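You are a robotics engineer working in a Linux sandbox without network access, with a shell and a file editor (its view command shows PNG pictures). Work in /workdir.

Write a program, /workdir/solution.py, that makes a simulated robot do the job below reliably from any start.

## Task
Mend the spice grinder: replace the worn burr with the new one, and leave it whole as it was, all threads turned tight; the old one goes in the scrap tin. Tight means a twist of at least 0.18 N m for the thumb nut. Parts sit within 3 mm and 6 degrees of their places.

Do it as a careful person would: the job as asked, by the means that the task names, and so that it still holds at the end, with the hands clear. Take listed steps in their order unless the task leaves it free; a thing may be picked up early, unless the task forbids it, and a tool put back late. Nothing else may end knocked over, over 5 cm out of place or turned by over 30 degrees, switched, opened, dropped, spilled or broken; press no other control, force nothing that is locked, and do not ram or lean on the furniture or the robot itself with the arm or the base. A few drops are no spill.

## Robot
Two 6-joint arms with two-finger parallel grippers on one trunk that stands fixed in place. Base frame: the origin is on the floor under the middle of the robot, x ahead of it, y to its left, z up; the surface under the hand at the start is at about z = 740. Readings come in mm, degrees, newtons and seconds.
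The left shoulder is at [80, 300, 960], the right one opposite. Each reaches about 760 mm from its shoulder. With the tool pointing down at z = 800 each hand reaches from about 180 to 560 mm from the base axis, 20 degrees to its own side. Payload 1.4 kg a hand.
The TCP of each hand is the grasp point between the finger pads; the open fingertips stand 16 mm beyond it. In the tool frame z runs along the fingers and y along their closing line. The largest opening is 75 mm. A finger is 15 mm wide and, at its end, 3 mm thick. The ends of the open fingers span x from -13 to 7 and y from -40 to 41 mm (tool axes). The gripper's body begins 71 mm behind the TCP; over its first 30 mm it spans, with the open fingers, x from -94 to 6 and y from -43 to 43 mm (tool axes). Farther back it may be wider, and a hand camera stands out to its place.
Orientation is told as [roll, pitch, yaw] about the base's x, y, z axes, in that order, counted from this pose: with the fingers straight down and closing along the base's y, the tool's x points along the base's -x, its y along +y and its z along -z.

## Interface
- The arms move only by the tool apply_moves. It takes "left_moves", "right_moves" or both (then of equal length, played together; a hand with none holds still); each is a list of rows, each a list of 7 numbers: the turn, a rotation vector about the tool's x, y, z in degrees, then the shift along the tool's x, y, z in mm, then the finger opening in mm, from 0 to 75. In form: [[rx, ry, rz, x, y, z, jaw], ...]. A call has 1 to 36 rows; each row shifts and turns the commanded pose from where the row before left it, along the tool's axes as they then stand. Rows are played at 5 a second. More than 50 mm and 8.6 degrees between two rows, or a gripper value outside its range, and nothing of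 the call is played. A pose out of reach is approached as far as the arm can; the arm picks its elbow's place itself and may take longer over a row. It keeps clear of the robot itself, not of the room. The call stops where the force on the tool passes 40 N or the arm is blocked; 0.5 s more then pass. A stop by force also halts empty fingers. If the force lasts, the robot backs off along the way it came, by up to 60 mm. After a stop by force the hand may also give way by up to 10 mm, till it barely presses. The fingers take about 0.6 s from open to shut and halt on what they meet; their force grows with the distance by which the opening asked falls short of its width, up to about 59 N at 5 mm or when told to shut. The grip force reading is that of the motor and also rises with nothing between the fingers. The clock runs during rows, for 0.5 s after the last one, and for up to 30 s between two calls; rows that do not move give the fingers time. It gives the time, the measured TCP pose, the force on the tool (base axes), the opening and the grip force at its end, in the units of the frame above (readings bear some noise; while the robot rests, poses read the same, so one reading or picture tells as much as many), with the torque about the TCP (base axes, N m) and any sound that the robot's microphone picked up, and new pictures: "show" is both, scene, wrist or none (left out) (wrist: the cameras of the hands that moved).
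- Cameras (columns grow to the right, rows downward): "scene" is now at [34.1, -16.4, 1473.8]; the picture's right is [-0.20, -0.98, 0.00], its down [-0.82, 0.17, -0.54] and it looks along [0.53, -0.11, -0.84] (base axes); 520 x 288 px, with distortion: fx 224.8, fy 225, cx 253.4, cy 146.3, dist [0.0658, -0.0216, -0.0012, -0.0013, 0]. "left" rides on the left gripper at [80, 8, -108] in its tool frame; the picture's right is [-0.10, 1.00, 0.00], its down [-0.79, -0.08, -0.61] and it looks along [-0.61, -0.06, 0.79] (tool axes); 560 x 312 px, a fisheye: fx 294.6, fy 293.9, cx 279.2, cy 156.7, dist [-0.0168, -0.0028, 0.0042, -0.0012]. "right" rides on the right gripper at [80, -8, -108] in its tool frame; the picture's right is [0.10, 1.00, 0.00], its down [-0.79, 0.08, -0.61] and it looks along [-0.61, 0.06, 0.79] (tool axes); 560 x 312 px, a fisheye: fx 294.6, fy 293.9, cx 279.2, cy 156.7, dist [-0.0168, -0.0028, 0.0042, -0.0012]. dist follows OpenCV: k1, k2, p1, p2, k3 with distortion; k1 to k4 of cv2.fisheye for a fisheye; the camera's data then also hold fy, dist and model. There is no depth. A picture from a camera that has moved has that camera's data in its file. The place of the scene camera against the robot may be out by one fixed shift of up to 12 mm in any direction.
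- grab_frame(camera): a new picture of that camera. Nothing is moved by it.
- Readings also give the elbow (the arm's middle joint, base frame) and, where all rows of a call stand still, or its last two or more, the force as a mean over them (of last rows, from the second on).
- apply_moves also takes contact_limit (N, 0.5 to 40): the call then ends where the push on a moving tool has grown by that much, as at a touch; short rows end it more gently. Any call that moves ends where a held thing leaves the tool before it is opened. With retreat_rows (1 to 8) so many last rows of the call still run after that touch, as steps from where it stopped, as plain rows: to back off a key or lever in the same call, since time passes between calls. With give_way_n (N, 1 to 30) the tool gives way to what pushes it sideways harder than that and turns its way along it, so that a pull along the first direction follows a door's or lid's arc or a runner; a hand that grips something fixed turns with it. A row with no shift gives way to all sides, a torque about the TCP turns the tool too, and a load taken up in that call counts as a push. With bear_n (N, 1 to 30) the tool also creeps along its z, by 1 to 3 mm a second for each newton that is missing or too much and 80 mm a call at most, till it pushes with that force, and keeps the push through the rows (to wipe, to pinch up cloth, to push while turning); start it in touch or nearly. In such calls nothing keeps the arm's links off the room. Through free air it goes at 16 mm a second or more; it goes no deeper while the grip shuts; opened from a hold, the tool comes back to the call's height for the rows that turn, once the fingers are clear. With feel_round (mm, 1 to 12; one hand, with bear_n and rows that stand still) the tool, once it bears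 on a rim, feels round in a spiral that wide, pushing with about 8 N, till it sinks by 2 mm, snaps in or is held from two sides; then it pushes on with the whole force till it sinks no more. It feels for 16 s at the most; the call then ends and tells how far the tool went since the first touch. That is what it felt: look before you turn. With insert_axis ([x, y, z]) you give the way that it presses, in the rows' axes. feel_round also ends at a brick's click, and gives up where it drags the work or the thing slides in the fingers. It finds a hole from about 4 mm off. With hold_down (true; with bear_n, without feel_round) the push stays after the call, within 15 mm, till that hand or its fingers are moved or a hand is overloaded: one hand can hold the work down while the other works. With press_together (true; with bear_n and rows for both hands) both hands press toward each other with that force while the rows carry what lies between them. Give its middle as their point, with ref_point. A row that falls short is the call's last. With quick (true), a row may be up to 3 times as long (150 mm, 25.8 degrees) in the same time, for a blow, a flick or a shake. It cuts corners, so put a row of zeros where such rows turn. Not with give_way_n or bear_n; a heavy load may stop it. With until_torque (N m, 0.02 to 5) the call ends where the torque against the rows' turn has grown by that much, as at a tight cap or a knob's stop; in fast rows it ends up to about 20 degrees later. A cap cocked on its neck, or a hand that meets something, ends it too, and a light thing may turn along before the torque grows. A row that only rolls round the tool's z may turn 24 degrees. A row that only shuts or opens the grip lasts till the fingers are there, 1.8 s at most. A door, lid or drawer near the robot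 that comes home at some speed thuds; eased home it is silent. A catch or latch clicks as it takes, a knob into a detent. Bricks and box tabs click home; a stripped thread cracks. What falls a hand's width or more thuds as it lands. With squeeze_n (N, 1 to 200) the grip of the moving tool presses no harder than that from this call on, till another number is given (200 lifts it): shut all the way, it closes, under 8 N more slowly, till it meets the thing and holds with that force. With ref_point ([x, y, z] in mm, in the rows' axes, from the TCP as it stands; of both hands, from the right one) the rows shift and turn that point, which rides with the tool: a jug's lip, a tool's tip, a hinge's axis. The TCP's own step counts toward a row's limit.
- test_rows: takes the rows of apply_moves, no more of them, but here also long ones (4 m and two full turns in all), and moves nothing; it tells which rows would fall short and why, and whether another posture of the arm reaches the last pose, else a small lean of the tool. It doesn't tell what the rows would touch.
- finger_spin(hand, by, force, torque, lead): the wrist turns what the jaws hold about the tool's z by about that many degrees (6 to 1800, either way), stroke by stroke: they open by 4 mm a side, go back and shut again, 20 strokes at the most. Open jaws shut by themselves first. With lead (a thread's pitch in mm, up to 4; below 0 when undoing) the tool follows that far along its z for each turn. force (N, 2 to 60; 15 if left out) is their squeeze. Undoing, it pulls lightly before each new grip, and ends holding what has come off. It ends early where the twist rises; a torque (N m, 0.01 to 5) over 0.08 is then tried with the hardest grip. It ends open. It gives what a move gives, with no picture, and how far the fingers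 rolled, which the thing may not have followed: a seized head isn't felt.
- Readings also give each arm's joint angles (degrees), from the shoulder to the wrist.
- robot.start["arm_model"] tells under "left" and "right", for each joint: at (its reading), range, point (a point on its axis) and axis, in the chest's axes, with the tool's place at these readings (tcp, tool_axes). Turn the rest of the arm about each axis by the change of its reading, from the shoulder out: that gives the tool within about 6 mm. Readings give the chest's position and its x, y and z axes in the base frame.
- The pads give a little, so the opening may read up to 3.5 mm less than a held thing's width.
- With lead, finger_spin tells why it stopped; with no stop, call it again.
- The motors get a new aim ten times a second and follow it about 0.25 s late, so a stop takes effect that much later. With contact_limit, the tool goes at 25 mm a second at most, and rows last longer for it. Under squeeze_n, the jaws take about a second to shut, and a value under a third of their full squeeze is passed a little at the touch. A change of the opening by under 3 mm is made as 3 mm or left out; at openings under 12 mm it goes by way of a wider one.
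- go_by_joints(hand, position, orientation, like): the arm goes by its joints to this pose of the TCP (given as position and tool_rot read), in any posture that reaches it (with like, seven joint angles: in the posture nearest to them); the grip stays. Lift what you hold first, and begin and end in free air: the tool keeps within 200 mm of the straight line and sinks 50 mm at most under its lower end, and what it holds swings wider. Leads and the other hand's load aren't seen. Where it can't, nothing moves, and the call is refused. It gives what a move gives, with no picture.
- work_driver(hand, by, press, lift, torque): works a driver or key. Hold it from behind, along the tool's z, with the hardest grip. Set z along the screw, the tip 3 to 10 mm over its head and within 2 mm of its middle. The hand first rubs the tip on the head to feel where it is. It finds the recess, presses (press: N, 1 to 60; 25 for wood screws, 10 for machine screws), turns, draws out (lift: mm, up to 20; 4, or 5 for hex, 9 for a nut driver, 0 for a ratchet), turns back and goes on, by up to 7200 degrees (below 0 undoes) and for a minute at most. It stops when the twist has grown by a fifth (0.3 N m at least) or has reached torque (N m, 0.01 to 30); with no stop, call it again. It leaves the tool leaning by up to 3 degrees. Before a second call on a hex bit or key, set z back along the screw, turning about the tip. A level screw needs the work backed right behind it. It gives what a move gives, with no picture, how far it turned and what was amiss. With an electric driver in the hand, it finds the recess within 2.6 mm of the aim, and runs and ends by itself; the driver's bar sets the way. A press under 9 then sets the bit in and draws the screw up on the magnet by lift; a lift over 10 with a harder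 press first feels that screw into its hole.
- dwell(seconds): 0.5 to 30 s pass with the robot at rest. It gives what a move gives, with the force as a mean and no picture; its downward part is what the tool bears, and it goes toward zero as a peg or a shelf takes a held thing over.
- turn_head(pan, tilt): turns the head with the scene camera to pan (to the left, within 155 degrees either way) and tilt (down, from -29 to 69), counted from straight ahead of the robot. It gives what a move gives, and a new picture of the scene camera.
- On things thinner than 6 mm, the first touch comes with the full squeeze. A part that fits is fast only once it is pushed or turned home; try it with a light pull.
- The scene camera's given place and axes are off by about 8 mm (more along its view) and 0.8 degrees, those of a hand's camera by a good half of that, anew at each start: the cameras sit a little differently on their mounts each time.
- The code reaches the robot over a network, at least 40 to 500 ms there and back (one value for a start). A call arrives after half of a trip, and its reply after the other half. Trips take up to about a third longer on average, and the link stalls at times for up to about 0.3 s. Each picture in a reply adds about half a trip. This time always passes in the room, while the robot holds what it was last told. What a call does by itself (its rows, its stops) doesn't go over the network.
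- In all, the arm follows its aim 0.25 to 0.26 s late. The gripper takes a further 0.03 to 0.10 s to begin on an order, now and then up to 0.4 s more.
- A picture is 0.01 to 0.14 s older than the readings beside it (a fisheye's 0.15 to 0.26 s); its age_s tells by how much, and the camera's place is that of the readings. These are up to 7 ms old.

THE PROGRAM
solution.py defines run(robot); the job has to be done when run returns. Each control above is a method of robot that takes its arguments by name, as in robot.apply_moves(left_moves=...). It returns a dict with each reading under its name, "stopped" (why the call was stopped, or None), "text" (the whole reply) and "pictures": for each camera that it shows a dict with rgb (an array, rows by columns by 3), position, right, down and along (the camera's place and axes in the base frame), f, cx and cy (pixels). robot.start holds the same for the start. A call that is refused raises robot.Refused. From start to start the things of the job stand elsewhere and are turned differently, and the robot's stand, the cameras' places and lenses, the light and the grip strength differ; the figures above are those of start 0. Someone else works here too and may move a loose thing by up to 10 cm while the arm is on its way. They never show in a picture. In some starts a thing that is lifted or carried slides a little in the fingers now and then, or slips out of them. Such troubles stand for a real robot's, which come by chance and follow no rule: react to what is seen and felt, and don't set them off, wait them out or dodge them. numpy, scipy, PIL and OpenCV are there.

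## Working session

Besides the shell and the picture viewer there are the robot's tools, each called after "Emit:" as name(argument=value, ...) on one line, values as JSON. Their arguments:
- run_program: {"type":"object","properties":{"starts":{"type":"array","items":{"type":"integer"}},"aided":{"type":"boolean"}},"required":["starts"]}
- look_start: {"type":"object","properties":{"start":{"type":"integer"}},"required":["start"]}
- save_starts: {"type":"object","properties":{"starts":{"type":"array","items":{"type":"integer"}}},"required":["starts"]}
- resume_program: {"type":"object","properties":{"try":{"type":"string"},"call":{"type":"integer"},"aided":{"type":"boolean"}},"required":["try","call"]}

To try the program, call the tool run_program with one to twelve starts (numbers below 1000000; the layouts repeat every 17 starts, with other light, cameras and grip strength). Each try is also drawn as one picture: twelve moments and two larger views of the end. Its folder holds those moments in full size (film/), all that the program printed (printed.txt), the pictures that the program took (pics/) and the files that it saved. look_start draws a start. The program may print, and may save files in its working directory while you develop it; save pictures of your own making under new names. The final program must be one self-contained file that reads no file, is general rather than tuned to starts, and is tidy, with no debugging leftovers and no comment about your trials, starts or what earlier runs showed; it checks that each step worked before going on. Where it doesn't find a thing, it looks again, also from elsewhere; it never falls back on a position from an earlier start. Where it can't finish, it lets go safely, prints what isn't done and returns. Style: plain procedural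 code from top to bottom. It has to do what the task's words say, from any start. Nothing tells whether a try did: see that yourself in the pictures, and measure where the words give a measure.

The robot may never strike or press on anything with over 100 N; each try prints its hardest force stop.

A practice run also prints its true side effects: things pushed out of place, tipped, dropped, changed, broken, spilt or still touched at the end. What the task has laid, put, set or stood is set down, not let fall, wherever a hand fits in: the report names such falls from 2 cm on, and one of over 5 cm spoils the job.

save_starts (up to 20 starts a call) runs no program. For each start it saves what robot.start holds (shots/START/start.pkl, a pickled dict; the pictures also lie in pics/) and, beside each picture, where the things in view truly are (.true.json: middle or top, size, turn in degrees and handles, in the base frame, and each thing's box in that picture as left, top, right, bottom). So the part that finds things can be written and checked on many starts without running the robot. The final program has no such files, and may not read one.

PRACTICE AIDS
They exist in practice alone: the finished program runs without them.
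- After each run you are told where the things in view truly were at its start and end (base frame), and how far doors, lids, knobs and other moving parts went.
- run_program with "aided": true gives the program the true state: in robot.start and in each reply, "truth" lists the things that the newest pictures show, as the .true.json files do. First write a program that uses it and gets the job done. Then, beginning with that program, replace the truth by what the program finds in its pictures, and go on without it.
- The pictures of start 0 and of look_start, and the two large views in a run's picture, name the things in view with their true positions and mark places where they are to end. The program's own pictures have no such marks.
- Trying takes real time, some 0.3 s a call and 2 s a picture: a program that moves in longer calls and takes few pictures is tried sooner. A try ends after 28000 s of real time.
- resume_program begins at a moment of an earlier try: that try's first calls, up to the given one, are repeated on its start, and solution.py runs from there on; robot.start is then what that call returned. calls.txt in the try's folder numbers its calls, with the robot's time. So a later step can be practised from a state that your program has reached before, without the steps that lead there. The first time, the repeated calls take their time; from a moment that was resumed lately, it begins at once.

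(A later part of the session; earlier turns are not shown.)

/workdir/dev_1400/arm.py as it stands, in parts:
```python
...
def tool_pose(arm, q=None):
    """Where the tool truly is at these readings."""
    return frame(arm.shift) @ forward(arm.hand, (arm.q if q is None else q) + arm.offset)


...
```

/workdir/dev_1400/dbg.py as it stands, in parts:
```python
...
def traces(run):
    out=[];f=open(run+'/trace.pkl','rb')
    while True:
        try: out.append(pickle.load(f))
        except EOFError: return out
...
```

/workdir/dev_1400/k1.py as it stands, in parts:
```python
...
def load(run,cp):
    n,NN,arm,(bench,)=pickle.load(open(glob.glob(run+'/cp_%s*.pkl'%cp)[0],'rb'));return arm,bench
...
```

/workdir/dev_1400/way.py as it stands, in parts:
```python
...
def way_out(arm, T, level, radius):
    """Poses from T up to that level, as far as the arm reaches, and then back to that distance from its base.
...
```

View /tmp/a.png

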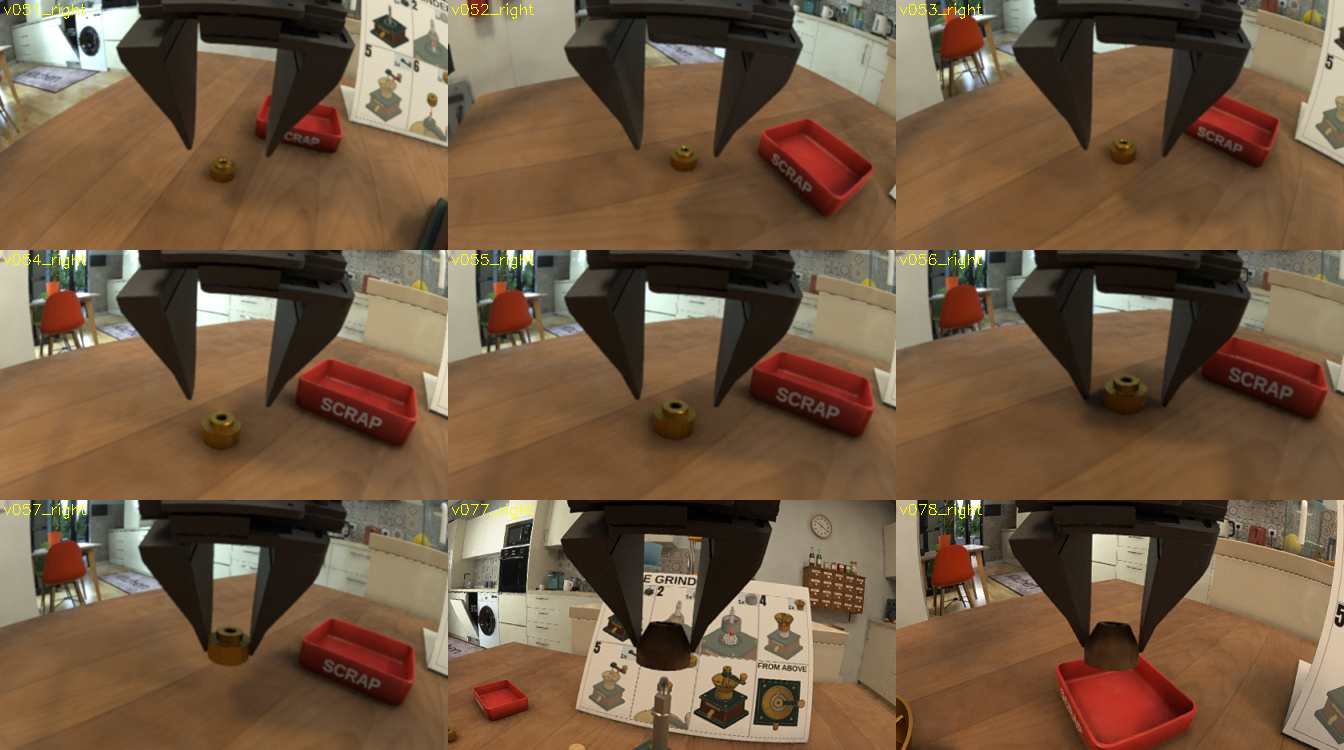

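```bash
cd /workdir/runs/020_start68; ls o*.jpg | tail -3; grep -n "recognise tin\|part tin" log.txt; python3 - <<'E'
import cv2,glob
fs=sorted(glob.glob('o*.jpg'))
a=[cv2.resize(cv2.imread(f),(840,468)) for f in fs[-3:-2]]
fs=sorted(glob.glob('../020_start67/o*.jpg'))
for f in fs[-6:-4]: print(f,cv2.imread(f).shape)
b=cv2.imread(fs[-5]);print(b.shape)
import numpy as np
cv2.imwrite('/tmp/a.png',a[0]);cv2.imwrite('/tmp/b.png',b)
E
cat /workdir/dev/find.py
```

```text
o081.jpg
o082.jpg
o083.jpg
83:  recognise tin 0.79 [547.52  99.15 733.76] [-0.02  0.02  1.  ] 70
99:  recognise tin 0.72 [550.6  101.03 742.14] [-0.02 -0.02  1.  ] 72
353:  part tin 78 0.19 [ 0.77  0.43 -0.72 -0.34  0.32 -1.39]
../020_start67/o055.jpg (936, 1680, 3)
../020_start67/o056.jpg (936, 1680, 3)
(936, 1680, 3)
from parts import *

# Brightness, red against green and green against blue, as logarithms against the table's: mean and spread.
HUES = {GREEN: ((-0.55, -0.48, -0.2), (0.4, 0.11, 0.09)), BRASS: ((-0.45, 0.03, 0.55), (0.45, 0.13, 0.2)),
        STEEL: ((-0.2, -0.21, -0.17), (0.4, 0.06, 0.06)), WHITE: ((0.43, -0.25, -0.24), (0.3, 0.05, 0.055)),
        DARK: ((-0.9, 0.02, 0.0), (0.25, 0.08, 0.08)), RED: ((-0.4, 0.78, -0.13), (0.35, 0.2, 0.1)),
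        PALE: ((0.67, -0.22, -0.08), (0.14, 0.065, 0.06)), WOOD: ((-0.05, 0.0, 0.0), (0.25, 0.05, 0.06))}
TABLE_GRID = np.stack(np.meshgrid(np.arange(220, 780, 5.0), np.arange(-760, 300, 5.0), TABLE, indexing="ij"), -1)[:, :, 0]


def pixels_of(view, points):
    """Where points of the room show in a view; those behind the camera land outside the picture."""
    X = apply(inv(view[1]), points)
    return np.where(X[..., 2:] > 5, project(view[0], X), -10)


def pick(image, uv):
    """The values of an image at these pixels, and zero outside it."""
    u, v = np.round(uv[..., 0]).astype(int), np.round(uv[..., 1]).astype(int)
    height, width = image.shape
    return image[v.clip(0, height - 1), u.clip(0, width - 1)] * ((u >= 0) & (u < width) & (v >= 0) & (v < height))


def paint(view, items, value):
    """An image of things in a view, each piece drawn over those before it with the value for its colour."""
    image = np.zeros(view[0]["rgb"].shape[:2], np.uint8)
    for solids, T in items:
        for s in solids:
            X = apply(inv(view[1]) @ T, np.vstack([s["a"], s["b"], (s["a"] + s["b"]) / 2]))
            if (X[:, 2] > 5).any():
                outline_uv = project(view[0], X[X[:, 2] > 5]).round().astype(np.int32)
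                cv2.fillConvexPoly(image, cv2.convexHull(outline_uv), value(s["colour"]))
    return image


def grown(mask, by):
    return cv2.dilate(mask.astype(np.uint8), cv2.getStructuringElement(cv2.MORPH_ELLIPSE, (2 * by + 1, 2 * by + 1))) > 0


def colours_of(shape):
    """The colours by which a shape is told from the rest."""
    colours = {s["colour"] for s in shape} & set(HUES)
    if PALE in colours:
        return {PALE, WHITE}
    return colours & {GREEN, BRASS} or ({STEEL, WHITE} if colours & {STEEL, WHITE} else colours)


def likeness(view, colours):
    """How much each pixel looks like one of the colours, and where neither the hand nor a known thing can mislead."""
    pic, hand, known = view[0], view[2][:1], view[2][1:]
    hand = grown(paint(view, hand, lambda colour: 1), 3)
    uv = pixels_of(view, TABLE_GRID[16:76, 30:190].reshape(-1, 3))
    uv = uv[pick(~hand & (paint(view, known, lambda colour: 1) == 0), uv)].round().astype(int)
    logs = np.log(cv2.GaussianBlur(pic["rgb"].astype(np.float32), (0, 0), 0.8) + 10)
    if len(uv) < 20:
        return np.zeros(hand.shape), np.zeros_like(hand)
    hue = (logs - np.median(logs[uv[:, 1], uv[:, 0]], axis=0)) @ np.array([[1 / 3, 1 / 3, 1 / 3], [1, -1, 0], [0, 1, -1]]).T
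    fits = {colour: np.exp(-0.5 * (((hue - mean) / spread) ** 2).sum(2)) for colour, (mean, spread) in HUES.items()}
    clear = ~hand & ~grown(paint(view, known, lambda colour: int(colour in colours or colour not in HUES)), 2)
    return sum(fits[colour] for colour in colours) / (sum(fits.values()) + 0.003) * clear, clear


def colour_match(shape, T, views, maps, shifts=np.zeros((1, 3))):
    """For each shift of the pose: how much more the shape's silhouette has its colours than the rim round it."""
    colours, total, seen = colours_of(shape), np.zeros(len(shifts)), 0.0
    for view, (like, clear) in zip(views, maps):
        drawn = paint(view, [([s for s in shape if s["colour"] != BORE], T)], lambda colour: 2 if colour in colours else 1)
        inside, rim = (np.argwhere(mask)[:, ::-1] for mask in (drawn == 2, grown(drawn, 4) & (drawn == 0)))
        if min(len(inside), len(rim)) > 20:
            way = pixels_of(view, T[:3, 3] + shifts) - pixels_of(view, T[:3, 3])
            inside, rim = (uv[::len(uv) // 200 + 1] + way[:, None] for uv in (inside, rim))
            total += pick(like, inside).mean(1) - 0.7 * pick(like, rim).mean(1)
            seen += pick(clear, inside).mean()
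    return total / max(seen, 0.4 * len(views) + 0.2)


def edge_match(shape, T, views):
    """A quick measure of how well the outline lies on edges, when it may slide by some pixels in each view."""
    slides = np.array([(u, v) for u in np.linspace(-9, 9, 13) for v in np.linspace(-9, 9, 13)])
    total, count = 0.0, 1
    for view in views:
        marks = visible(shape, T, view, 0.02)
        if (marks[:, 9] > 0).any():
            uv, _, normal = in_picture(marks[marks[:, 9] > 0], T, view)
            inner, outer = (sample(tones(view[0], 1.2), uv + slides[:, None] + side * normal) for side in (-1.5, 1.5))
            total, count = total + edge_strength(inner, outer).sum(1).max(), count + len(uv)
    return total / count


def likely_spots(shape, views, maps):
    """The places on the table where the views agree on a patch of the shape's colours and size, the best first."""
    size = np.ptp(corners(shape), axis=0)
    uvs = [pixels_of(view, TABLE_GRID + [0, 0, size[2] / 2]) for view in views]
    like, clear = (sum(pick(pair[k], uv) for pair, uv in zip(maps, uvs)) for k in (0, 1))
    above, width = like / np.maximum(clear, min(len(views), 1.5)), size[:2].min() / 5
    patch = cv2.GaussianBlur(above, (0, 0), 0.3 * width) - cv2.GaussianBlur(above, (0, 0), 0.9 * width)
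    peaks = np.flatnonzero((patch == cv2.dilate(patch, np.ones((7, 7)))) & (patch > 0.02))
    return list(TABLE_GRID.reshape(-1, 3)[peaks[np.argsort(-patch.ravel()[peaks])]])


def resting_turns(name):
    """The orientations in which a thing may be met."""
    yaws = [turn("z", yaw) for yaw in range(0, 360, 15)]
    if name == "crank":
        return [yaw @ turn("xy", rest) for rest in CRANK_RESTS for yaw in yaws]
    if name in RESTS:
        return [yaw @ turn("y", tilt) for tilt in RESTS[name] for yaw in (yaws if tilt % 180 else yaws[:1])]
    return yaws if name == "grinder" else yaws[:12]


def best_pose(shape, turns, spots, views, maps, spread):
    """Tries the shape in each orientation round each spot. Gives the pose that fits best, and how well from 0 to 1."""
    points, tried = corners(shape), []
    steps = np.linspace(-1, 1, 13) * (12 + 0.15 * np.ptp(points, axis=0).max())
    shifts = np.array([(x, y, 0) for x in steps for y in steps])
    for spot in spots:
        placed = []
        for R in turns:
            low, high = (points @ R.T).min(0), (points @ R.T).max(0)
            T = frame(spot - [(low[0] + high[0]) / 2, (low[1] + high[1]) / 2, low[2]], R)
            match = colour_match(shape, T, views, maps, shifts)
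            if match.max() > 0.05:
                T = frame(shifts[match.argmax()]) @ T
                placed.append((match.max() * edge_match(shape, T, views) ** 2, T))
        tried += [(promise * 0.8 ** rank, T) for rank, (promise, T) in enumerate(sorted(placed, key=lambda one: -one[0]))]
    fits = [(np.eye(4), 0.0)]
    for first, T in sorted(tried, key=lambda one: -one[0])[:12]:
        pivot = apply(T, points.mean(0))
        T = refine(shape, T, spread, views, pivot)[0]
        counts = [len(visible(shape, T, view)) for view in views]
        share = sum(count * refine(shape, T, doubt(2.5, 1), [view], pivot)[1] for view, count in zip(views, counts)) / (sum(counts) + 1)
        fits.append((T, np.sqrt(share * max(colour_match(shape, T, views, maps)[0], 0))))
        log("    try %.2f -> share %.2f all %.2f" % (first, share, fits[-1][1]), T[:3, 3], T[:3, 2])
    return max(fits, key=lambda fit: fit[1])
```

View /tmp/a.png

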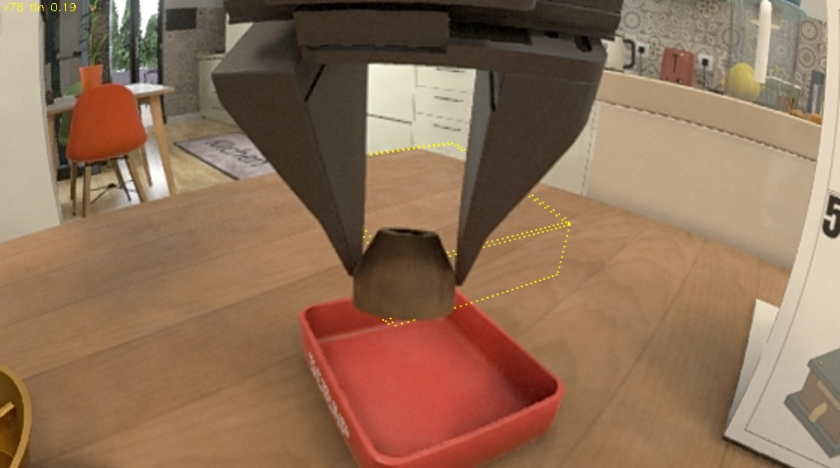

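View /tmp/b.png

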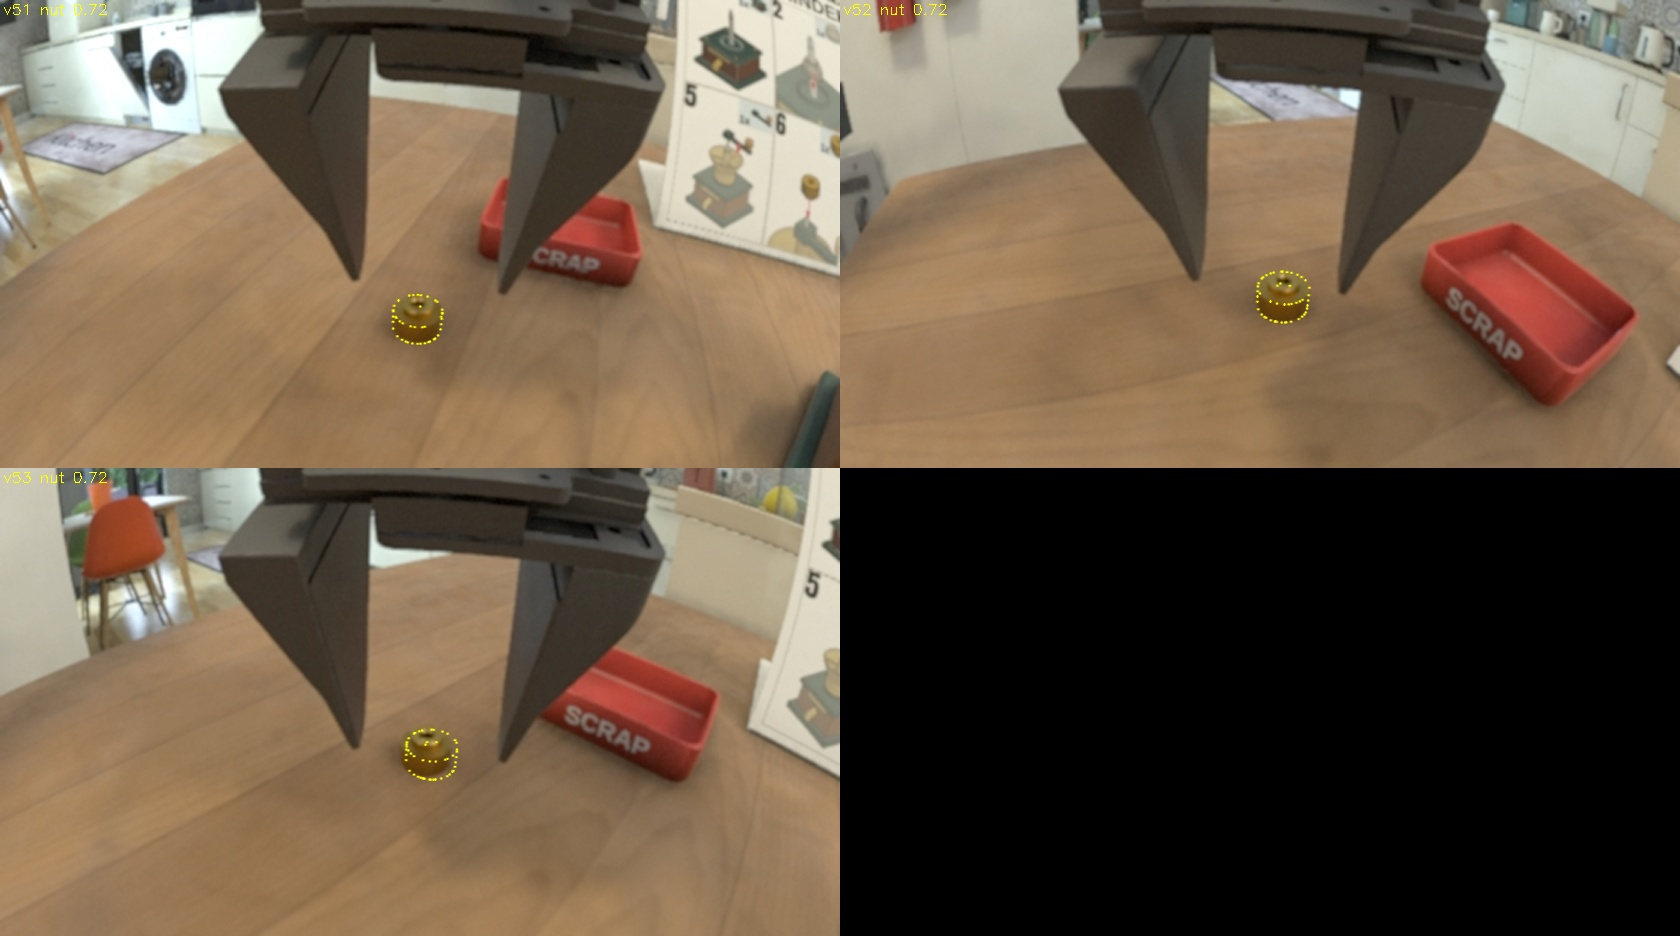

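```bash
cd /workdir/dev; cat > /tmp/t.py <<'E'
import sys,pickle,glob;sys.path.insert(0,'/workdir/dev')
from job import *
for n in (13,17,60,77,78,80):
    v=pickle.load(open('/workdir/runs/020_start68/v%03d.pkl'%n,'rb'));print(n,v['t'],[(x['centre'],x['yaw']) for x in v['truth'] or [] if 'centre' in x and 'tin' in x['name']])
for run,cp in (('67','01_nut'),('68','05_worn_burr')):
    n,N,arm,(bench,)=pickle.load(open('/workdir/runs/020_start%s/cp_%s.pkl'%(run,cp),'rb'))
    tr=dbg.traces('/workdir/runs/020_start'+run)
    for x in tr[-24:]:
        arm.q=x['q'];T=tool_pose(arm);print(x['t'],x['q'],T[:3,3],len(x['rows']),[len(way_out(arm,T,l,490)) for l in (800,900,1000)])
E
python3 /tmp/t.py
```

```text
13 74.7 [([545.0, 88.0, 754.0], -108.0)]
17 90.4 []
60 576.1 [([545.0, 88.0, 754.0], -108.0)]
77 716.0 [([545.0, 88.0, 754.0], -108.0)]
78 723.8 [([545.0, 88.0, 754.0], -108.0)]
80 780.1 [([545.0, 88.0, 754.0], -108.0)]
534.8 [37.41 79.71 22.01 47.03 87.43 -1.27] [547.6  81.1 788. ] 9 [9, 14, 19]
536.2 [37.72 79.77 18.67 50.12 87.23 -1.27] [545.1  84.1 802.5] 3 [8, 13, 18]
538.3 [37.73 79.43 19.3  49.82 87.23 -1.26] [544.9  84.1 802.7] 3 [8, 13, 18]
539.7 [37.74 79.62 18.88 50.05 87.24 -1.25] [544.9  84.2 802.9] 3 [8, 13, 18]
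541.2 [37.77 79.59 18.86 50.1  87.25 -1.22] [544.7  84.4 803.2] 3 [8, 13, 18]
542.6 [37.78 79.96 18.06 50.53 87.26 -1.21] [544.7  84.6 803.4] 3 [8, 13, 18]
544.1 [37.79 79.16 19.69 49.61 87.26 -1.2 ] [544.7  84.7 803.6] 3 [8, 13, 18]
545.6 [37.77 79.24 19.48 49.73 87.25 -1.22] [544.8  84.6 803.8] 3 [8, 13, 18]
547.1 [37.79 79.56 18.78 50.11 87.26 -1.2 ] [544.8  84.8 804. ] 3 [8, 13, 18]
548.5 [37.8  79.77 18.31 50.37 87.27 -1.2 ] [544.8  84.9 804.2] 3 [8, 13, 18]
550.0 [37.8  79.14 19.6  49.61 87.26 -1.19] [544.9  85.  804.3] 3 [8, 13, 18]
551.4 [37.81 79.31 19.2  49.84 87.27 -1.19] [544.9  85.1 804.5] 3 [8, 13, 18]
553.2 [37.82 79.66 18.45 50.24 87.28 -1.17] [544.9  85.3 804.7] 3 [8, 13, 18]
554.6 [37.83 79.86 18.03 50.46 87.28 -1.17] [544.9  85.4 804.8] 3 [8, 13, 18]
556.1 [37.85 79.3  19.18 49.77 87.29 -1.15] [544.9  85.7 804.9] 3 [8, 13, 18]
557.5 [37.86 79.49 18.75 50.01 87.3  -1.14] [544.9  85.8 805.1] 3 [8, 13, 18]
559.1 [37.87 79.67 18.35 50.22 87.3  -1.13] [544.9  85.9 805.2] 3 [8, 13, 18]
560.4 [37.88 79.9  17.83 50.51 87.3  -1.12] [544.9  86.  805.4] 3 [8, 13, 18]
562.0 [37.88 79.84 17.86 50.54 87.25 -1.21] [544.8  86.  805.8] 3 [8, 13, 18]
563.4 [37.88 80.11 17.27 50.87 87.25 -1.21] [544.8  86.1 806. ] 3 [8, 13, 18]
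564.9 [37.89 79.17 19.2  49.78 87.26 -1.2 ] [544.8  86.2 806.1] 3 [8, 13, 18]
566.3 [37.87 79.37 18.77 50.01 87.14 -1.22] [544.8  86.3 806.2] 3 [8, 13, 18]
567.9 [37.88 80.38 16.7  51.17 87.15 -1.21] [544.7  86.3 806.1] 3 [8, 13, 18]
569.3 [37.86 79.61 18.27 50.28 87.14 -1.22] [544.9  86.3 806.3] 3 [8, 13, 18]
729.0 [37.98 80.28 17.72 66.87 90.47 -1.95] [489.14  53.56 795.33] 3 [6, 11, 15]
730.5 [37.98 80.32 17.64 66.92 90.47 -1.95] [489.14  53.56 795.43] 3 [6, 11, 15]
732.1 [37.98 79.27 19.76 65.75 90.47 -1.95] [489.14  53.56 795.58] 3 [6, 11, 15]
733.5 [37.98 79.28 19.7  65.79 90.47 -1.95] [489.14  53.56 795.68] 3 [6, 11, 15]
735.1 [37.97 79.17 19.9  65.7  90.47 -1.96] [489.14  53.46 795.78] 3 [6, 11, 15]
736.6 [37.97 79.19 19.85 65.74 90.47 -1.96] [489.14  53.46 795.88] 3 [6, 11, 15]
738.1 [37.97 79.37 19.45 65.95 90.47 -1.96] [489.24  53.45 795.98] 3 [6, 11, 15]
739.5 [37.97 79.39 19.39 65.99 90.47 -1.96] [489.24  53.45 796.08] 3 [6, 11, 15]
741.1 [37.97 79.41 19.33 66.04 90.47 -1.96] [489.24  53.45 796.18] 3 [6, 11, 15]
742.5 [37.97 79.41 19.33 66.04 90.47 -1.96] [489.24  53.45 796.18] 3 [6, 11, 15]
745.9 [37.95 79.51 19.05 66.21 90.46 -1.98] [489.35  53.35 796.48] 3 [6, 11, 15]
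747.3 [37.95 79.51 19.05 66.21 90.46 -1.98] [489.35  53.35 796.48] 3 [6, 11, 15]
750.6 [37.94 79.28 19.49 66.01 90.46 -1.99] [489.35  53.14 796.68] 3 [6, 11, 15]
752.0 [37.94 79.29 19.43 66.05 90.46 -1.99] [489.35  53.14 796.78] 3 [6, 11, 15]
755.6 [37.93 79.52 18.93 66.33 90.46 -2.  ] [489.45  53.14 796.98] 3 [6, 11, 15]
757.1 [37.93 78.65 20.67 65.35 90.45 -2.  ] [489.45  53.13 797.12] 3 [6, 11, 15]
764.8 [ 38.97  30.8  117.93 -17.17  88.69  -3.47] [423.06  18.13 839.21] 25 [1, 5, 10]
769.9 [ 39.21  37.58 117.12 -14.    88.96  -2.85] [403.86   4.75 779.04] 18 [3, 8, 13]
771.8 [ 39.16  38.46 116.76 -13.82  88.89  -2.77] [403.13   3.96 773.36] 5 [3, 8, 13]
773.2 [ 39.28  38.52 116.4  -13.78  88.18  -2.51] [402.72   7.83 774.69] 3 [3, 8, 13]
775.9 [ 39.34  40.31 116.25 -16.15  88.85  -2.36] [406.1    8.86 766.78] 9 [3, 8, 13]
777.9 [ 39.3   40.49 116.18 -16.77  88.81  -2.37] [407.7    9.97 767.18] 2 [3, 8, 13]
780.1 [ 39.42  35.45 115.33  -9.39  89.19  -2.64] [405.11   7.4  794.47] 7 [2, 7, 12]
785.6 [38.42  7.16 90.74 73.84 90.36 -4.43] [ 286.14 -103.82 1008.54] 19 [1, 1, 1]
```

```bash
cd /workdir/dev; cat > /tmp/t.py <<'E'
import sys,pickle,glob;sys.path.insert(0,'/workdir/dev')
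from job import *
for run,t0,t1 in (('67',505,540),('68',714,731)):
    tr=dbg.traces('/workdir/runs/020_start'+run)
    for x in tr:
        if t0<x['t']<t1: print(x['t'],'q',x['q'],'qc',x['qc'],len(x['rows']),x['F1'],[l for l in x['text'].split('\n') if l.startswith(('right_joint','right_pos','right_tool')) or not l.startswith(('right','left','t:','chest','head'))])
v=pickle.load(open('/workdir/runs/020_start68/v078.pkl','rb'));print(v['q'],v['tool'],v['pic']['position'],v['pic']['along'],v['C'])
E
python3 /tmp/t.py
```

```text
505.7 q [ 34.13  68.19  36.13  55.15  77.19 -26.8 ] qc [ 33.89  69.49  35.98  55.57  76.79 -27.2 ] 13 [1.1, 1.8, 1.4] ['right_position: [517.8, 31.5, 816.6]', 'right_tool_rot: [1.7, -24.0, 62.9]', 'right_joint angles: [34.2, 68.2, 0.0, 36.1, 55.1, 77.2, -26.8]']
508.7 q [37.06 63.25 46.17 48.34 87.32 -1.42] qc [37.41 61.17 47.23 47.31 88.   -0.66] 9 [8.8, 4.5, -0.9] ['right_position: [500.4, 41.0, 815.0]', 'right_tool_rot: [2.1, -22.3, 38.6]', 'right_joint angles: [37.1, 63.2, 0.0, 46.3, 48.3, 87.3, -1.4]']
515.8 q [37.18 77.22 26.63 44.21 87.14 -1.54] qc [37.59 77.28 28.69 42.63 86.67 -2.  ] 9 [2.9, 0.7, 1.5] ['right_position: [549.2, 80.0, 790.9]', 'right_tool_rot: [1.9, -32.0, 39.0]', 'right_joint angles: [37.2, 77.1, 0.0, 26.9, 44.0, 87.1, -1.5]']
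518.8 q [37.56 79.04 25.96 43.13 87.6  -0.97] qc [37.98 81.2  24.35 44.45 88.1  -0.48] 8 [0.2, -1.2, 1.9] ['right_position: [548.3, 83.4, 777.5]', 'right_tool_rot: [1.8, -31.9, 38.7]', 'right_joint angles: [37.6, 78.8, 0.0, 26.4, 42.9, 87.6, -1.0]']
521.5 q [37.6  79.45 28.44 41.28 87.07 -1.72] qc [37.98 81.61 29.04 39.65 86.68 -2.  ] 7 [4.7, 2.2, 7.4] ['right_position: [544.0, 81.8, 761.4]', 'right_tool_rot: [1.9, -30.9, 39.6]', 'right_joint angles: [37.6, 79.7, 0.0, 28.0, 41.5, 87.1, -1.7]']
522.9 q [37.59 79.6  28.14 41.52 87.27 -1.73] qc [37.98 81.61 29.59 38.92 87.81 -2.  ] 3 [-0.8, -1.5, 7.2] ['right_position: [544.3, 81.1, 761.2]', 'right_tool_rot: [1.7, -30.8, 39.6]', 'right_joint angles: [37.6, 79.5, 0.0, 28.4, 41.3, 87.2, -1.8]']
524.2 q [37.57 79.39 28.63 41.24 87.21 -1.83] qc [37.98 81.61 30.23 38.06 87.81 -2.  ] 3 [-8.8, -7.9, 5.9] ['right_position: [544.1, 80.9, 760.9]', 'right_tool_rot: [1.7, -30.8, 39.7]', 'right_joint angles: [37.6, 79.3, 0.0, 28.8, 41.1, 87.2, -1.8]']
525.6 q [37.6  78.67 30.16 40.14 87.26 -1.89] qc [37.98 81.61 30.71 37.29 87.81 -2.  ] 3 [4.5, 1.7, 9.2] ['right_position: [544.3, 81.1, 761.1]', 'right_tool_rot: [1.6, -31.1, 39.8]', 'right_joint angles: [37.6, 78.7, 0.0, 30.2, 40.1, 87.3, -1.8]']
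526.9 q [37.58 78.49 30.59 39.9  87.2  -1.99] qc [37.98 81.61 31.22 36.54 87.81 -2.  ] 3 [-5.0, -4.4, 8.4] ['right_position: [544.1, 80.9, 760.8]', 'right_tool_rot: [1.6, -31.1, 39.9]', 'right_joint angles: [37.6, 78.5, 0.0, 30.6, 39.9, 87.3, -1.9]']
528.3 q [37.61 78.03 31.62 39.12 87.31 -1.96] qc [37.98 81.61 31.68 35.65 87.81 -2.  ] 3 [1.4, 0.1, 10.3] ['right_position: [544.2, 81.0, 760.7]', 'right_tool_rot: [1.5, -31.3, 39.9]', 'right_joint angles: [37.6, 78.0, 0.0, 31.8, 39.0, 87.3, -1.9]']
529.6 q [37.62 78.03 31.7  39.14 87.32 -1.95] qc [37.98 81.61 32.12 34.92 87.81 -2.  ] 3 [-9.8, -9.3, 9.8] ['right_position: [543.8, 80.8, 760.2]', 'right_tool_rot: [1.5, -31.2, 39.9]', 'right_joint angles: [37.6, 78.1, 0.0, 31.5, 39.3, 87.3, -1.9]']
531.9 q [37.74 79.03 30.39 37.16 86.86 -1.88] qc [37.98 81.61 32.12 34.92 87.81 -2.  ] 1 [-0.3, -0.7, 7.2] ['right_position: [550.1, 89.1, 760.7]', 'right_tool_rot: [1.9, -33.5, 40.0]', 'right_joint angles: [37.8, 79.0, 0.0, 30.5, 37.1, 86.9, -1.8]']
534.8 q [37.41 79.71 22.01 47.03 87.43 -1.27] qc [37.29 80.86 20.85 48.28 87.98 -0.68] 9 [-4.3, -4.1, 1.4] ['right_position: [547.6, 81.1, 788.0]', 'right_tool_rot: [1.8, -31.3, 38.9]', 'right_joint angles: [37.4, 79.7, 0.0, 21.9, 47.2, 87.4, -1.3]']
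536.2 q [37.72 79.77 18.67 50.12 87.23 -1.27] qc [38.03 77.43 20.52 49.37 86.64 -0.68] 3 [-0.2, -0.5, -1.7] ['right_position: [545.1, 84.1, 802.5]', 'right_tool_rot: [2.0, -31.5, 39.2]', 'right_joint angles: [37.7, 79.5, 0.0, 19.1, 49.9, 87.3, -1.2]']
538.3 q [37.73 79.43 19.3  49.82 87.23 -1.26] qc [38.03 77.43 20.52 49.37 86.64 -0.68] 3 [-0.3, -0.6, -1.8] ['right_position: [544.9, 84.1, 802.7]', 'right_tool_rot: [2.0, -31.5, 39.2]', 'right_joint angles: [37.7, 79.5, 0.0, 19.1, 50.0, 87.3, -1.2]']
539.7 q [37.74 79.62 18.88 50.05 87.24 -1.25] qc [38.03 77.43 20.52 49.37 86.64 -0.68] 3 [-0.4, -0.6, -1.7] ['right_position: [544.9, 84.2, 802.9]', 'right_tool_rot: [2.0, -31.5, 39.2]', 'right_joint angles: [37.7, 79.5, 0.0, 19.1, 50.0, 87.3, -1.2]']
714.5 q [  6.83  -2.56 124.04  21.01  90.75  -0.85] qc [  6.49  -3.51 122.78  21.88  89.79  -1.42] 8 [-0.6, 0.1, -3.9] ['right_position: [417.7, -260.0, 929.6]', 'right_tool_rot: [-1.4, -37.5, 7.9]', 'right_joint angles: [6.8, -2.5, 0.0, 124.0, 21.1, 90.7, -0.9]']
716.0 q [  6.78  -2.56 123.36  21.18  90.45  -0.96] qc [  6.49  -3.51 122.7   19.83  89.79  -1.42] 3 [-1.1, -0.3, -2.3] ['right_position: [420.4, -259.2, 933.4]', 'right_tool_rot: [-1.2, -38.0, 8.0]', 'right_joint angles: [6.8, -2.5, 0.0, 123.4, 21.1, 90.4, -1.0]']
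723.8 q [37.96 79.94 19.1  66.74 90.4  -1.98] qc [37.87 75.15 24.82 63.04 90.53 -1.42] 31 [3.7, 2.8, -2.4] ['right_position: [493.5, 34.8, 783.2]', 'right_tool_rot: [-0.9, -14.2, 40.0]', 'right_joint angles: [38.0, 80.2, 0.0, 18.6, 67.0, 90.4, -2.0]']
726.1 q [37.98 79.89 18.02 66.66 90.46 -1.94] qc [37.87 75.15 24.82 63.04 90.53 -1.42] 3 [3.9, 2.4, -1.6] ['right_position: [497.1, 37.7, 788.7]', 'right_tool_rot: [-1.0, -15.4, 40.0]', 'right_joint angles: [38.0, 79.6, 0.0, 18.7, 66.3, 90.4, -2.0]']
727.5 q [37.98 80.11 17.58 66.78 90.46 -1.94] qc [37.87 75.15 24.82 63.04 90.53 -1.42] 3 [3.3, 2.8, -1.8] ['right_position: [497.5, 38.0, 788.7]', 'right_tool_rot: [-1.0, -15.5, 40.0]', 'right_joint angles: [38.0, 79.6, 0.0, 18.7, 66.2, 90.4, -2.0]']
729.0 q [37.98 80.28 17.72 66.87 90.47 -1.95] qc [37.87 75.15 24.82 63.04 90.53 -1.42] 3 [2.8, 2.9, -1.7] ['right_position: [496.4, 37.1, 786.4]', 'right_tool_rot: [-1.0, -15.1, 40.0]', 'right_joint angles: [38.0, 79.6, 0.0, 19.2, 66.1, 90.4, -2.0]']
730.5 q [37.98 80.32 17.64 66.92 90.47 -1.95] qc [37.87 75.15 24.82 63.04 90.53 -1.42] 3 [3.4, 3.0, -2.5] ['right_position: [496.4, 37.1, 786.5]', 'right_tool_rot: [-1.0, -15.1, 40.0]', 'right_joint angles: [38.0, 79.6, 0.0, 19.2, 66.1, 90.4, -2.0]']
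[37.96 79.94 19.1  66.74 90.4  -1.98] [[ -0.72  -0.63   0.28 486.31]
 [ -0.59   0.77   0.22  51.3 ]
 [ -0.36  -0.    -0.93 791.7 ]
 [  0.     0.     0.     1.  ]] [417.5 -36.5 867.7] [ 0.57  0.54 -0.62] [[ -0.7    0.35   0.62 406.79]
 [  0.71   0.4    0.58 -28.9 ]
 [ -0.04   0.85  -0.53 862.88]
 [  0.     0.     0.     1.  ]]
```

```bash
cd /workdir/runs/020_start75; grep -v "    try \|travel\|settle\|  lift\|  sink\|hover" log.txt | awk '/===== 10/{f=1} f' | cut -c1-210 | head -90
```

```text
===== 10 nut t 817.9 view 108 bias [-0.35 -0.06 -0.65  0.19 -0.21 -0.26]
CHECKPOINT 10_nut call 436
  choose nut cost -16 pitch 30 side 0 [ 0.  0. 11.] 22 16 lean 30
  part nut 109 0.68 [ 1.16 -1.96 -1.32  0.28  0.01  0.  ]
  part nut 110 0.69 [ 0.47 -0.35 -0.07  0.23 -0.02 -0.06]
  part nut 111 0.71 [-2.32  1.37  0.7   0.19 -0.11  0.01]
837.4 gripped w 25.0 32.6 F [-0.43, -0.86, 3.48] T [-0.05, 0.09, 0.0]  base [513, -196, 828] y-84 t0 | nut [386, 86, 749] y-37 t0
  grip 112 0.68 [ 1.9   0.21  0.51 -0.12 -0.26  0.06] w 25.0
  grip 113 0.73 [ 0.09  0.12  0.08 -0.09  0.12  0.04] w 25.0
  grinder 113 0.61 [ 0.85  0.99  0.31  0.1  -0.07  0.01]
  grip 114 0.75 [ 0.12  0.11 -0.13 -0.05  0.09  0.01] w 25.0
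  grinder 114 0.57 [ 0.48  1.63  1.12 -0.1  -0.08  0.01]
  grip 115 0.75 [ 0.09  0.05 -0.1  -0.01  0.01 -0.  ] w 25.0
  grinder 115 0.59 [ 0.36  2.26  1.01  0.06  0.05 -0.03]
  grip 116 0.76 [-0.03 -0.06 -0.02 -0.04  0.08  0.01] w 25.0
  grinder 116 0.59 [ 0.75  0.78  1.39 -0.24 -0.05 -0.03]
  grip 117 0.74 [-0.05  0.02  0.05 -0.08  0.13  0.04] w 25.0
  grinder 117 0.57 [ 0.95  0.67  1.25 -0.15 -0.1  -0.03]
  grip 118 0.78 [ 0.06 -0.07 -0.01 -0.01  0.04  0.  ] w 25.0
  grinder 118 0.61 [ 0.79 -1.04  0.31 -0.09 -0.02 -0.03]
  grip 119 0.77 [-0.07  0.02 -0.09  0.03 -0.15 -0.03] w 25.0
  grinder 119 0.64 [ 0.51 -1.66  0.77 -0.26  0.04  0.04]
880.7 down w 25.0 32.4 F [1.87, 0.63, 1.51] T [-0.02, 0.09, 0.03]  base [513, -196, 828] y-84 t0 | nut [519, -196, 922] y-75 t1
  grinder 120 0.72 [-0.32  1.21  0.48  0.06  0.09 -0.  ]
  on shaft nut 0.27 [ -0.8   -0.13 -15.8    0.58  -1.32   0.23]
TROUBLE 887.7 ('the nut is not on the shaft', 'nut')
  recognise nut 0.39 [776.22  23.8  752.69] [-0.88  0.47  0.01] -208
  recognise nut 0.34 [ 787.69 -127.94  752.7 ] [-0.97  0.22 -0.  ] -193
  recognise nut 0.33 [767.34 -69.86 753.35] [ 0.03 -1.   -0.  ] -88
  recognise nut 0.46 [802.13 -72.44 754.19] [-0.71 -0.7   0.01] -135
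  recognise nut 0.44 [ 776.78 -196.98  750.5 ] [-0.02 -1.   -0.  ] -91
  recognise nut 0.38 [766.22  12.24 753.11] [-0.43  0.9  -0.01] -245
  recognise nut 0.39 [ 772.66 -147.2   751.75] [ 0.28  0.96 -0.  ] 74
  recognise nut 0.31 [762.08 -68.98 753.  ] [ 0.02 -1.    0.  ] -89
  recognise nut 0.28 [ 697.14 -203.04  751.27] [-0.49 -0.87 -0.  ] -120
  recognise nut 0.44 [783.45  38.56 752.27] [-0.88  0.47  0.  ] -208
  recognise nut 0.4 [799.12 -65.56 752.87] [-0.97  0.26  0.  ] -195
  recognise nut 0.42 [ 771.67 -195.65  751.85] [ 0.49 -0.87  0.01] -61
  choose crank cost -4 pitch 30 side -7 [ 0.  0. 14.] 22 5 lean 30
  grinder 137 0.63 [ 0.96 -1.63  0.07 -0.17 -0.11 -0.14]
  grinder 138 0.62 [-0.13  1.51  0.19 -0.1  -0.09 -0.01]
1045.2 gripped w 21.5 33.0 F [-1.38, -0.94, 2.57] T [-0.03, -0.03, 0.02]  base [513, -196, 828] y-84 t0 | crank [522, -230, 908] y-84 t4
  grip 139 0.62 [-0.33  0.76  0.96 -1.71  0.42  1.98] w 21.5
  parking [405.04 -26.97 767.85] cost -21 tilt 2 side 0 margin 45
  grip 140 0.86 [-0.25 -0.11 -0.03 -0.52  0.12  0.13] w 21.5
1061.6 down w 21.5 32.5 F [-4.31, -2.82, 2.47] T [-0.08, 0.04, -0.07]  base [513, -196, 828] y-84 t0 | crank [430, -53, 760] y-51 t3
  part crank 141 0.88 [-0.85  0.49 -2.53  0.03  0.13  0.81]
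  choose hopper cost -5 pitch 30 side 0 [ 0  0 62] 22 5 lean 30
  grinder 142 0.57 [-0.22  1.06  0.17 -0.07  0.05  0.05]
  grinder 143 0.55 [-0.6   2.02  0.03 -0.06  0.09  0.21]
1078.0 gripped w 19.0 35.2 F [-0.44, 0.05, 2.2] T [-0.14, 0.03, -0.02]  base [513, -196, 828] y-84 t0 | hopper [519, -195, 855] y-85 t0
  grip 144 0.61 [-1.77  0.12 -0.44 -0.31 -0.25  0.12] w 19.0
  spokes -1 3.07 0.45
  pouring [ 384.52 -198.58  832.08] -78 14 -105
  parking [379.01  85.01 810.49] cost -23 tilt 0 side 0 margin 45
  grip 145 0.69 [ 0.09  0.01 -0.48 -0.05 -0.08 -0.01] w 19.0
  spokes 1 3.03 0.5
1123.5 down w 19.0 35.5 F [-1.01, -0.86, 2.69] T [-0.16, 0.15, 0.06]  base [513, -196, 828] y-84 t0 | hopper [382, 88, 777] y-48 t1
  part hopper 146 0.63 [ 0.62 -0.63  0.78  0.72  0.11  0.03]
  recognise nut 0.36 [768.47  16.13 752.66] [-0.44  0.9  -0.01] -244
  recognise nut 0.36 [ 762.82 -218.91  753.36] [-0.36  0.93 -0.  ] -249
  recognise nut 0.39 [ 725.47 -224.72  751.85] [-0.07  1.   -0.  ] -266
  recognise nut 0.57 [762.65 -96.7  752.34] [ 0.51  0.86 -0.  ] 60
  recognise nut 0.0 [0. 0. 0.] [0. 0. 1.] 0
  recognise nut 0.41 [ 696.92 -192.51  753.35] [ 0.5  -0.86 -0.  ] -60
  recognise nut 0.34 [760.98  29.68 753.38] [ 0.51 -0.86 -0.  ] -59
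  recognise nut 0.35 [ 691.54 -234.14  754.05] [0.75 0.67 0.02] 42
  recognise nut 0.36 [ 784.82 -137.43  757.65] [ 0.   -0.01 -1.  ] 0
  recognise nut 0.29 [772.08 -80.34 752.61] [-1.   -0.04  0.01] -178
  recognise nut 0.46 [781.65 -65.02 752.01] [-0.87 -0.5  -0.  ] -150
  recognise nut 0.42 [773.78  34.4  752.69] [-0.46  0.89  0.  ] -243
  recognise nut 0.38 [356.5   64.85 753.5 ] [ 0.51  0.86 -0.  ] 59
  recognise nut 0.18 [365.26 114.18 754.11] [0.34 0.94 0.01] 70
TROUBLE 1264.3 ('not to be found: nut',)
  recognise nut 0.36 [764.31  14.85 753.41] [-0.44  0.9  -0.  ] -244
  recognise nut 0.36 [ 761.34 -219.57  751.96] [-0.37  0.93  0.  ] -248
  recognise nut 0.35 [ 714.36 -222.51  750.9 ] [-0.01  1.    0.  ] -269
  recognise nut 0.54 [763.6  -97.04 752.72] [ 0.5   0.87 -0.01] 60
  recognise nut 0.4 [ 706.15 -224.18  742.4 ] [0. 0. 1.] 0
  recognise nut 0.39 [ 768.53 -210.09  752.49] [ 0.49  0.87 -0.01] 60
  recognise nut 0.34 [ 689.56 -233.39  755.21] [0.86 0.51 0.02] 31
  recognise nut 0.31 [ 772.13 -150.13  751.81] [ 0.25  0.97 -0.  ] 76
  recognise nut 0.3 [754.88 -91.45 752.8 ] [0.52 0.85 0.  ] 59
  recognise nut 0.46 [765.65 -88.69 752.32] [0.03 1.   0.01] 88
  recognise nut 0.44 [771.48  30.06 753.06] [-0.46  0.89 -0.  ] -242
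  recognise nut 0.36 [ 755.05 -157.36  752.1 ] [ 0.22 -0.97 -0.01] -77
TROUBLE 1384.7 ('not to be found: nut',)
  recognise nut 0.38 [767.41  18.34 752.15] [-0.45  0.89 -0.01] -243
  recognise nut 0.4 [ 767.21 -220.78  753.65] [0.03 1.   0.02] 88
  recognise nut 0.35 [791.84 -79.07 754.71] [0.26 0.97 0.  ] 75
```

```bash
cd /workdir/runs/020_start64; grep -v "    try \|travel\|settle\|  lift\|  sink\|hover" log.txt | grep -A24 MISCH | cut -c1-210; grep -c pouring log.txt;  cd ../020_start70;  grep -v "    try \|travel\|settle\|  lift\|  sink\|hover" log.txt | grep -B8 -A50 "grinder is not where" | cut -c1-210
```

```text
MISCHIEF ('nut', '01') [478.28 -83.61 931.62] part tilt 0.6608730641266921 0
501.9 dropped w 0.0 0.1 F [-0.22, -0.41, 1.76] T [0.02, 0.05, 0.04]  base [488, -109, 828] y-121 t0 | nut [477, -99, 861] y-125 t124
TROUBLE 501.9 ('the arm was stopped (mischief)',)
  recognise nut 0.42 [738.08  94.41 752.68] [-0.88  0.47  0.  ] -208
  recognise nut 0.41 [ 675.68 -146.24  752.09] [ 0.87  0.49 -0.  ] 29
  recognise nut 0.38 [756.52  19.16 752.45] [ 0.83 -0.56 -0.  ] -34
  recognise nut 0.37 [764.   -98.61 752.41] [-0.52 -0.86  0.  ] -121
  recognise nut 0.39 [737.85  90.53 752.84] [-0.25  0.97 -0.  ] -255
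  recognise nut 0.36 [753.22 -11.62 753.4 ] [ 0.48  0.88 -0.  ] 61
  recognise nut 0.32 [ 678.52 -166.95  754.08] [ 0.45  0.89 -0.02] 63
  recognise nut 0.29 [763.84  70.65 758.32] [ 0.  0. -1.] 0
  recognise nut 0.31 [763.85 -63.   752.15] [-0.66  0.75  0.  ] -229
  recognise nut 0.48 [744.08   0.06 752.03] [ 0.23  0.97 -0.  ] 76
  recognise nut 0.37 [747.25 103.66 751.29] [-0.87  0.5  -0.  ] -210
  recognise nut 0.33 [ 490.86 -123.01  918.33] [1.   0.05 0.  ] 3
  recognise nut 0.26 [ 502.89 -125.25  917.23] [ 1.   -0.01  0.03] 0
===== 02 crank t 672.5 view 67 bias [ 0.23 -0.59  0.67 -0.39  0.2   0.14]
CHECKPOINT 02_crank call 217
  choose crank cost 3 pitch 30 side -54 [ 0.  0. 14.] 22 5 lean 30
  grinder 68 0.67 [ 0.    0.23  1.33  0.02 -0.05  0.  ]
  grinder 69 0.74 [-0.61  0.22  0.48 -0.07  0.    0.04]
692.3 gripped w 21.4 33.3 F [-4.61, -3.51, -0.19] T [0.06, 0.05, 0.05]  base [488, -109, 828] y-121 t0 | crank [475, -142, 909] y-121 t3
  grip 70 0.88 [ 0.77  0.58  0.83 -1.35  0.28  1.66] w 21.4
  parking [339.41  39.89 767.29] cost -16 tilt 2 side 0 margin 45
  grip 71 0.89 [-0.05  0.01 -0.03 -0.18  0.13  0.04] w 21.4
1
  part hopper 113 0.66 [ 0.69 -0.41  0.14  0.16  0.14 -0.54]
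  part hopper 114 0.65 [-0.99  0.4  -0.9  -0.22 -0.29  0.42]
904.1 gripped w 18.9 31.0 F [-2.8, -3.92, 1.31] T [0.05, 0.07, 0.08]  base [537, -260, 828] y-121 t0 | hopper [386, 80, 777] y-76 t1
  grip 115 0.72 [-1.09  0.15 -1.48  0.13 -0.34 -0.1 ] w 18.9
  spokes 3 3.69 0.71
  grip 116 0.63 [ 0.1  -0.08  0.08  0.07  0.15 -0.09] w 18.9
  spokes 2 2.68 0.99
  grinder 116 0.0 [0. 0. 0. 0. 0. 0.]
TROUBLE 915.0 ('the grinder is not where it was', 'grinder')
  recognise grinder 0.61 [ 541.6  -264.12  736.41] [0.01 0.   1.  ] 59
  recognise grinder 0.72 [ 539.63 -261.27  737.59] [0. 0. 1.] -211
  recognise grinder 0.8 [ 540.14 -262.82  736.84] [0.01 0.   1.  ] 59
survey (25, 0, 60, 250) 0.88 [ 4.12  1.25 -0.51  0.23 -0.19 -0.11]
survey (45, 0, 70, 200) 0.9 [ 0.93  2.23  0.78  0.92  0.04 -0.23]
arm [   0.     -0.14    0.7    -0.07    1.37   -3.35    0.     -0.      1.94  544.61 -263.42 -122.87] [0.46 0.45]
  recognise grinder 0.79 [ 540.3  -272.92  734.95] [0.02 0.02 1.  ] 57
  recognise grinder 0.35 [ 541.64 -235.89  736.81] [ 0.04 -0.02  1.  ] -168
  recognise grinder 0.78 [ 539.9  -270.76  738.05] [0.01 0.01 1.  ] -123
  recognise grinder 0.78 [ 539.67 -271.63  739.44] [0.   0.01 1.  ] -213
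survey (25, 0, 60, 250) 0.87 [ 4.37  9.55 -0.67  0.06 -0.24  0.44]
survey (45, 0, 70, 200) 0.88 [0.79 6.27 0.95 1.06 0.1  0.21]
arm [  -0.01   -0.17    0.83    0.02    0.1    -4.82   -0.     -0.      2.41  543.56 -258.55 -120.94] [1.09 0.99]
  recognise grinder 0.79 [ 537.78 -260.53  735.7 ] [ 0.02 -0.    1.  ] -211
  recognise grinder 0.8 [ 538.01 -260.32  736.01] [ 0.02 -0.01  1.  ] 59
  recognise grinder 0.25 [ 546.43 -248.83  737.65] [0.01 0.   1.  ] -122
  recognise grinder 0.81 [ 541.96 -259.04  740.5 ] [ 0.01 -0.01  1.  ] -121
survey (25, 0, 60, 250) 0.86 [0.81 1.02 0.08 0.46 0.28 0.39]
survey (45, 0, 70, 200) 0.89 [ 1.34  1.32  0.27  0.88  0.04 -0.66]
arm [   0.      0.01    0.72   -0.3     1.59   -2.86   -0.      0.      1.46  544.66 -263.3  -123.37] [0.89 1.04]
TROUBLE 1002.0 ('the grinder is not to be found',)
  recognise grinder 0.62 [ 542.42 -275.96  736.35] [0.01 0.03 1.  ] -33
  recognise grinder 0.73 [ 540.18 -271.33  736.64] [0.01 0.02 1.  ] -123
  recognise grinder 0.82 [ 539.06 -272.82  738.71] [0.01 0.01 1.  ] 57
survey (25, 0, 60, 250) 0.84 [ 6.01  8.97 -1.18  0.39 -0.16 -0.15]
survey (45, 0, 70, 200) 0.89 [ 0.77  3.36  1.04  0.86 -0.05 -0.14]
arm [   0.     -0.19    0.7     0.11    1.45   -3.65   -0.     -0.      2.73  543.96 -263.94 -122.47] [0.57 0.42]
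  recognise grinder 0.78 [ 539.22 -271.41  735.12] [0.02 0.02 1.  ] -123
  recognise grinder 0.32 [ 535.38 -233.81  736.83] [0.01 0.   1.  ] -72
  recognise grinder 0.77 [ 539.62 -270.72  738.6 ] [0.01 0.02 1.  ] 58
  recognise grinder 0.77 [ 542.54 -269.88  739.23] [0.   0.01 1.  ] -32
survey (25, 0, 60, 250) 0.84 [ 4.21  7.18 -0.96 -0.08  0.4   0.54]
survey (45, 0, 70, 200) 0.9 [ 0.22  5.13  1.83  1.01 -0.05 -0.01]
arm [   0.     -0.43    0.77    0.09    0.7    -4.46    0.      0.      2.19  544.03 -261.08 -121.33] [0.86 0.65]
  recognise grinder 0.8 [ 539.72 -263.41  737.83] [0.01 0.   1.  ] -31
  recognise grinder 0.82 [ 538.75 -264.3   737.45] [ 0.02 -0.    1.  ] -212
  recognise grinder 0.28 [ 710.58 -294.56  737.6 ] [ 0.07 -0.12  0.99] -258
  recognise grinder 0.82 [ 539.61 -262.08  738.62] [0.02 0.01 1.  ] -122
survey (25, 0, 60, 250) 0.86 [ 5.96  4.89  0.79  0.93 -0.77  0.75]
survey (45, 0, 70, 200) 0.88 [ 1.6   1.86 -0.36  0.83  0.1  -0.51]
arm [   0.01    0.18    0.53   -0.04    1.96   -3.2     0.      0.      1.96  544.3  -264.55 -122.85] [0.62 0.69]
TROUBLE 1089.9 ('the grinder is not to be found',)
  recognise grinder 0.58 [ 540.19 -276.27  736.05] [0.01 0.03 1.  ] -32
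  recognise grinder 0.68 [ 540.67 -271.33  736.91] [0.01 0.02 1.  ] -123
  recognise grinder 0.8 [ 541.21 -272.12  739.57] [0.01 0.02 1.  ] -33
survey (25, 0, 60, 250) 0.86 [ 3.23  6.97 -1.36  0.07 -0.24 -0.08]
survey (45, 0, 70, 200) 0.88 [0.61 5.21 1.   0.87 0.1  0.17]
arm [  -0.01   -0.29    0.75    0.21    0.38   -4.48    0.     -0.      2.64  543.38 -259.41 -121.37] [1.24 1.12]
  recognise grinder 0.81 [ 541.64 -262.85  738.32] [0.01 0.   1.  ] -122
  recognise grinder 0.39 [ 548.17 -243.97  738.51] [-0.04  0.05  1.  ] -217
```

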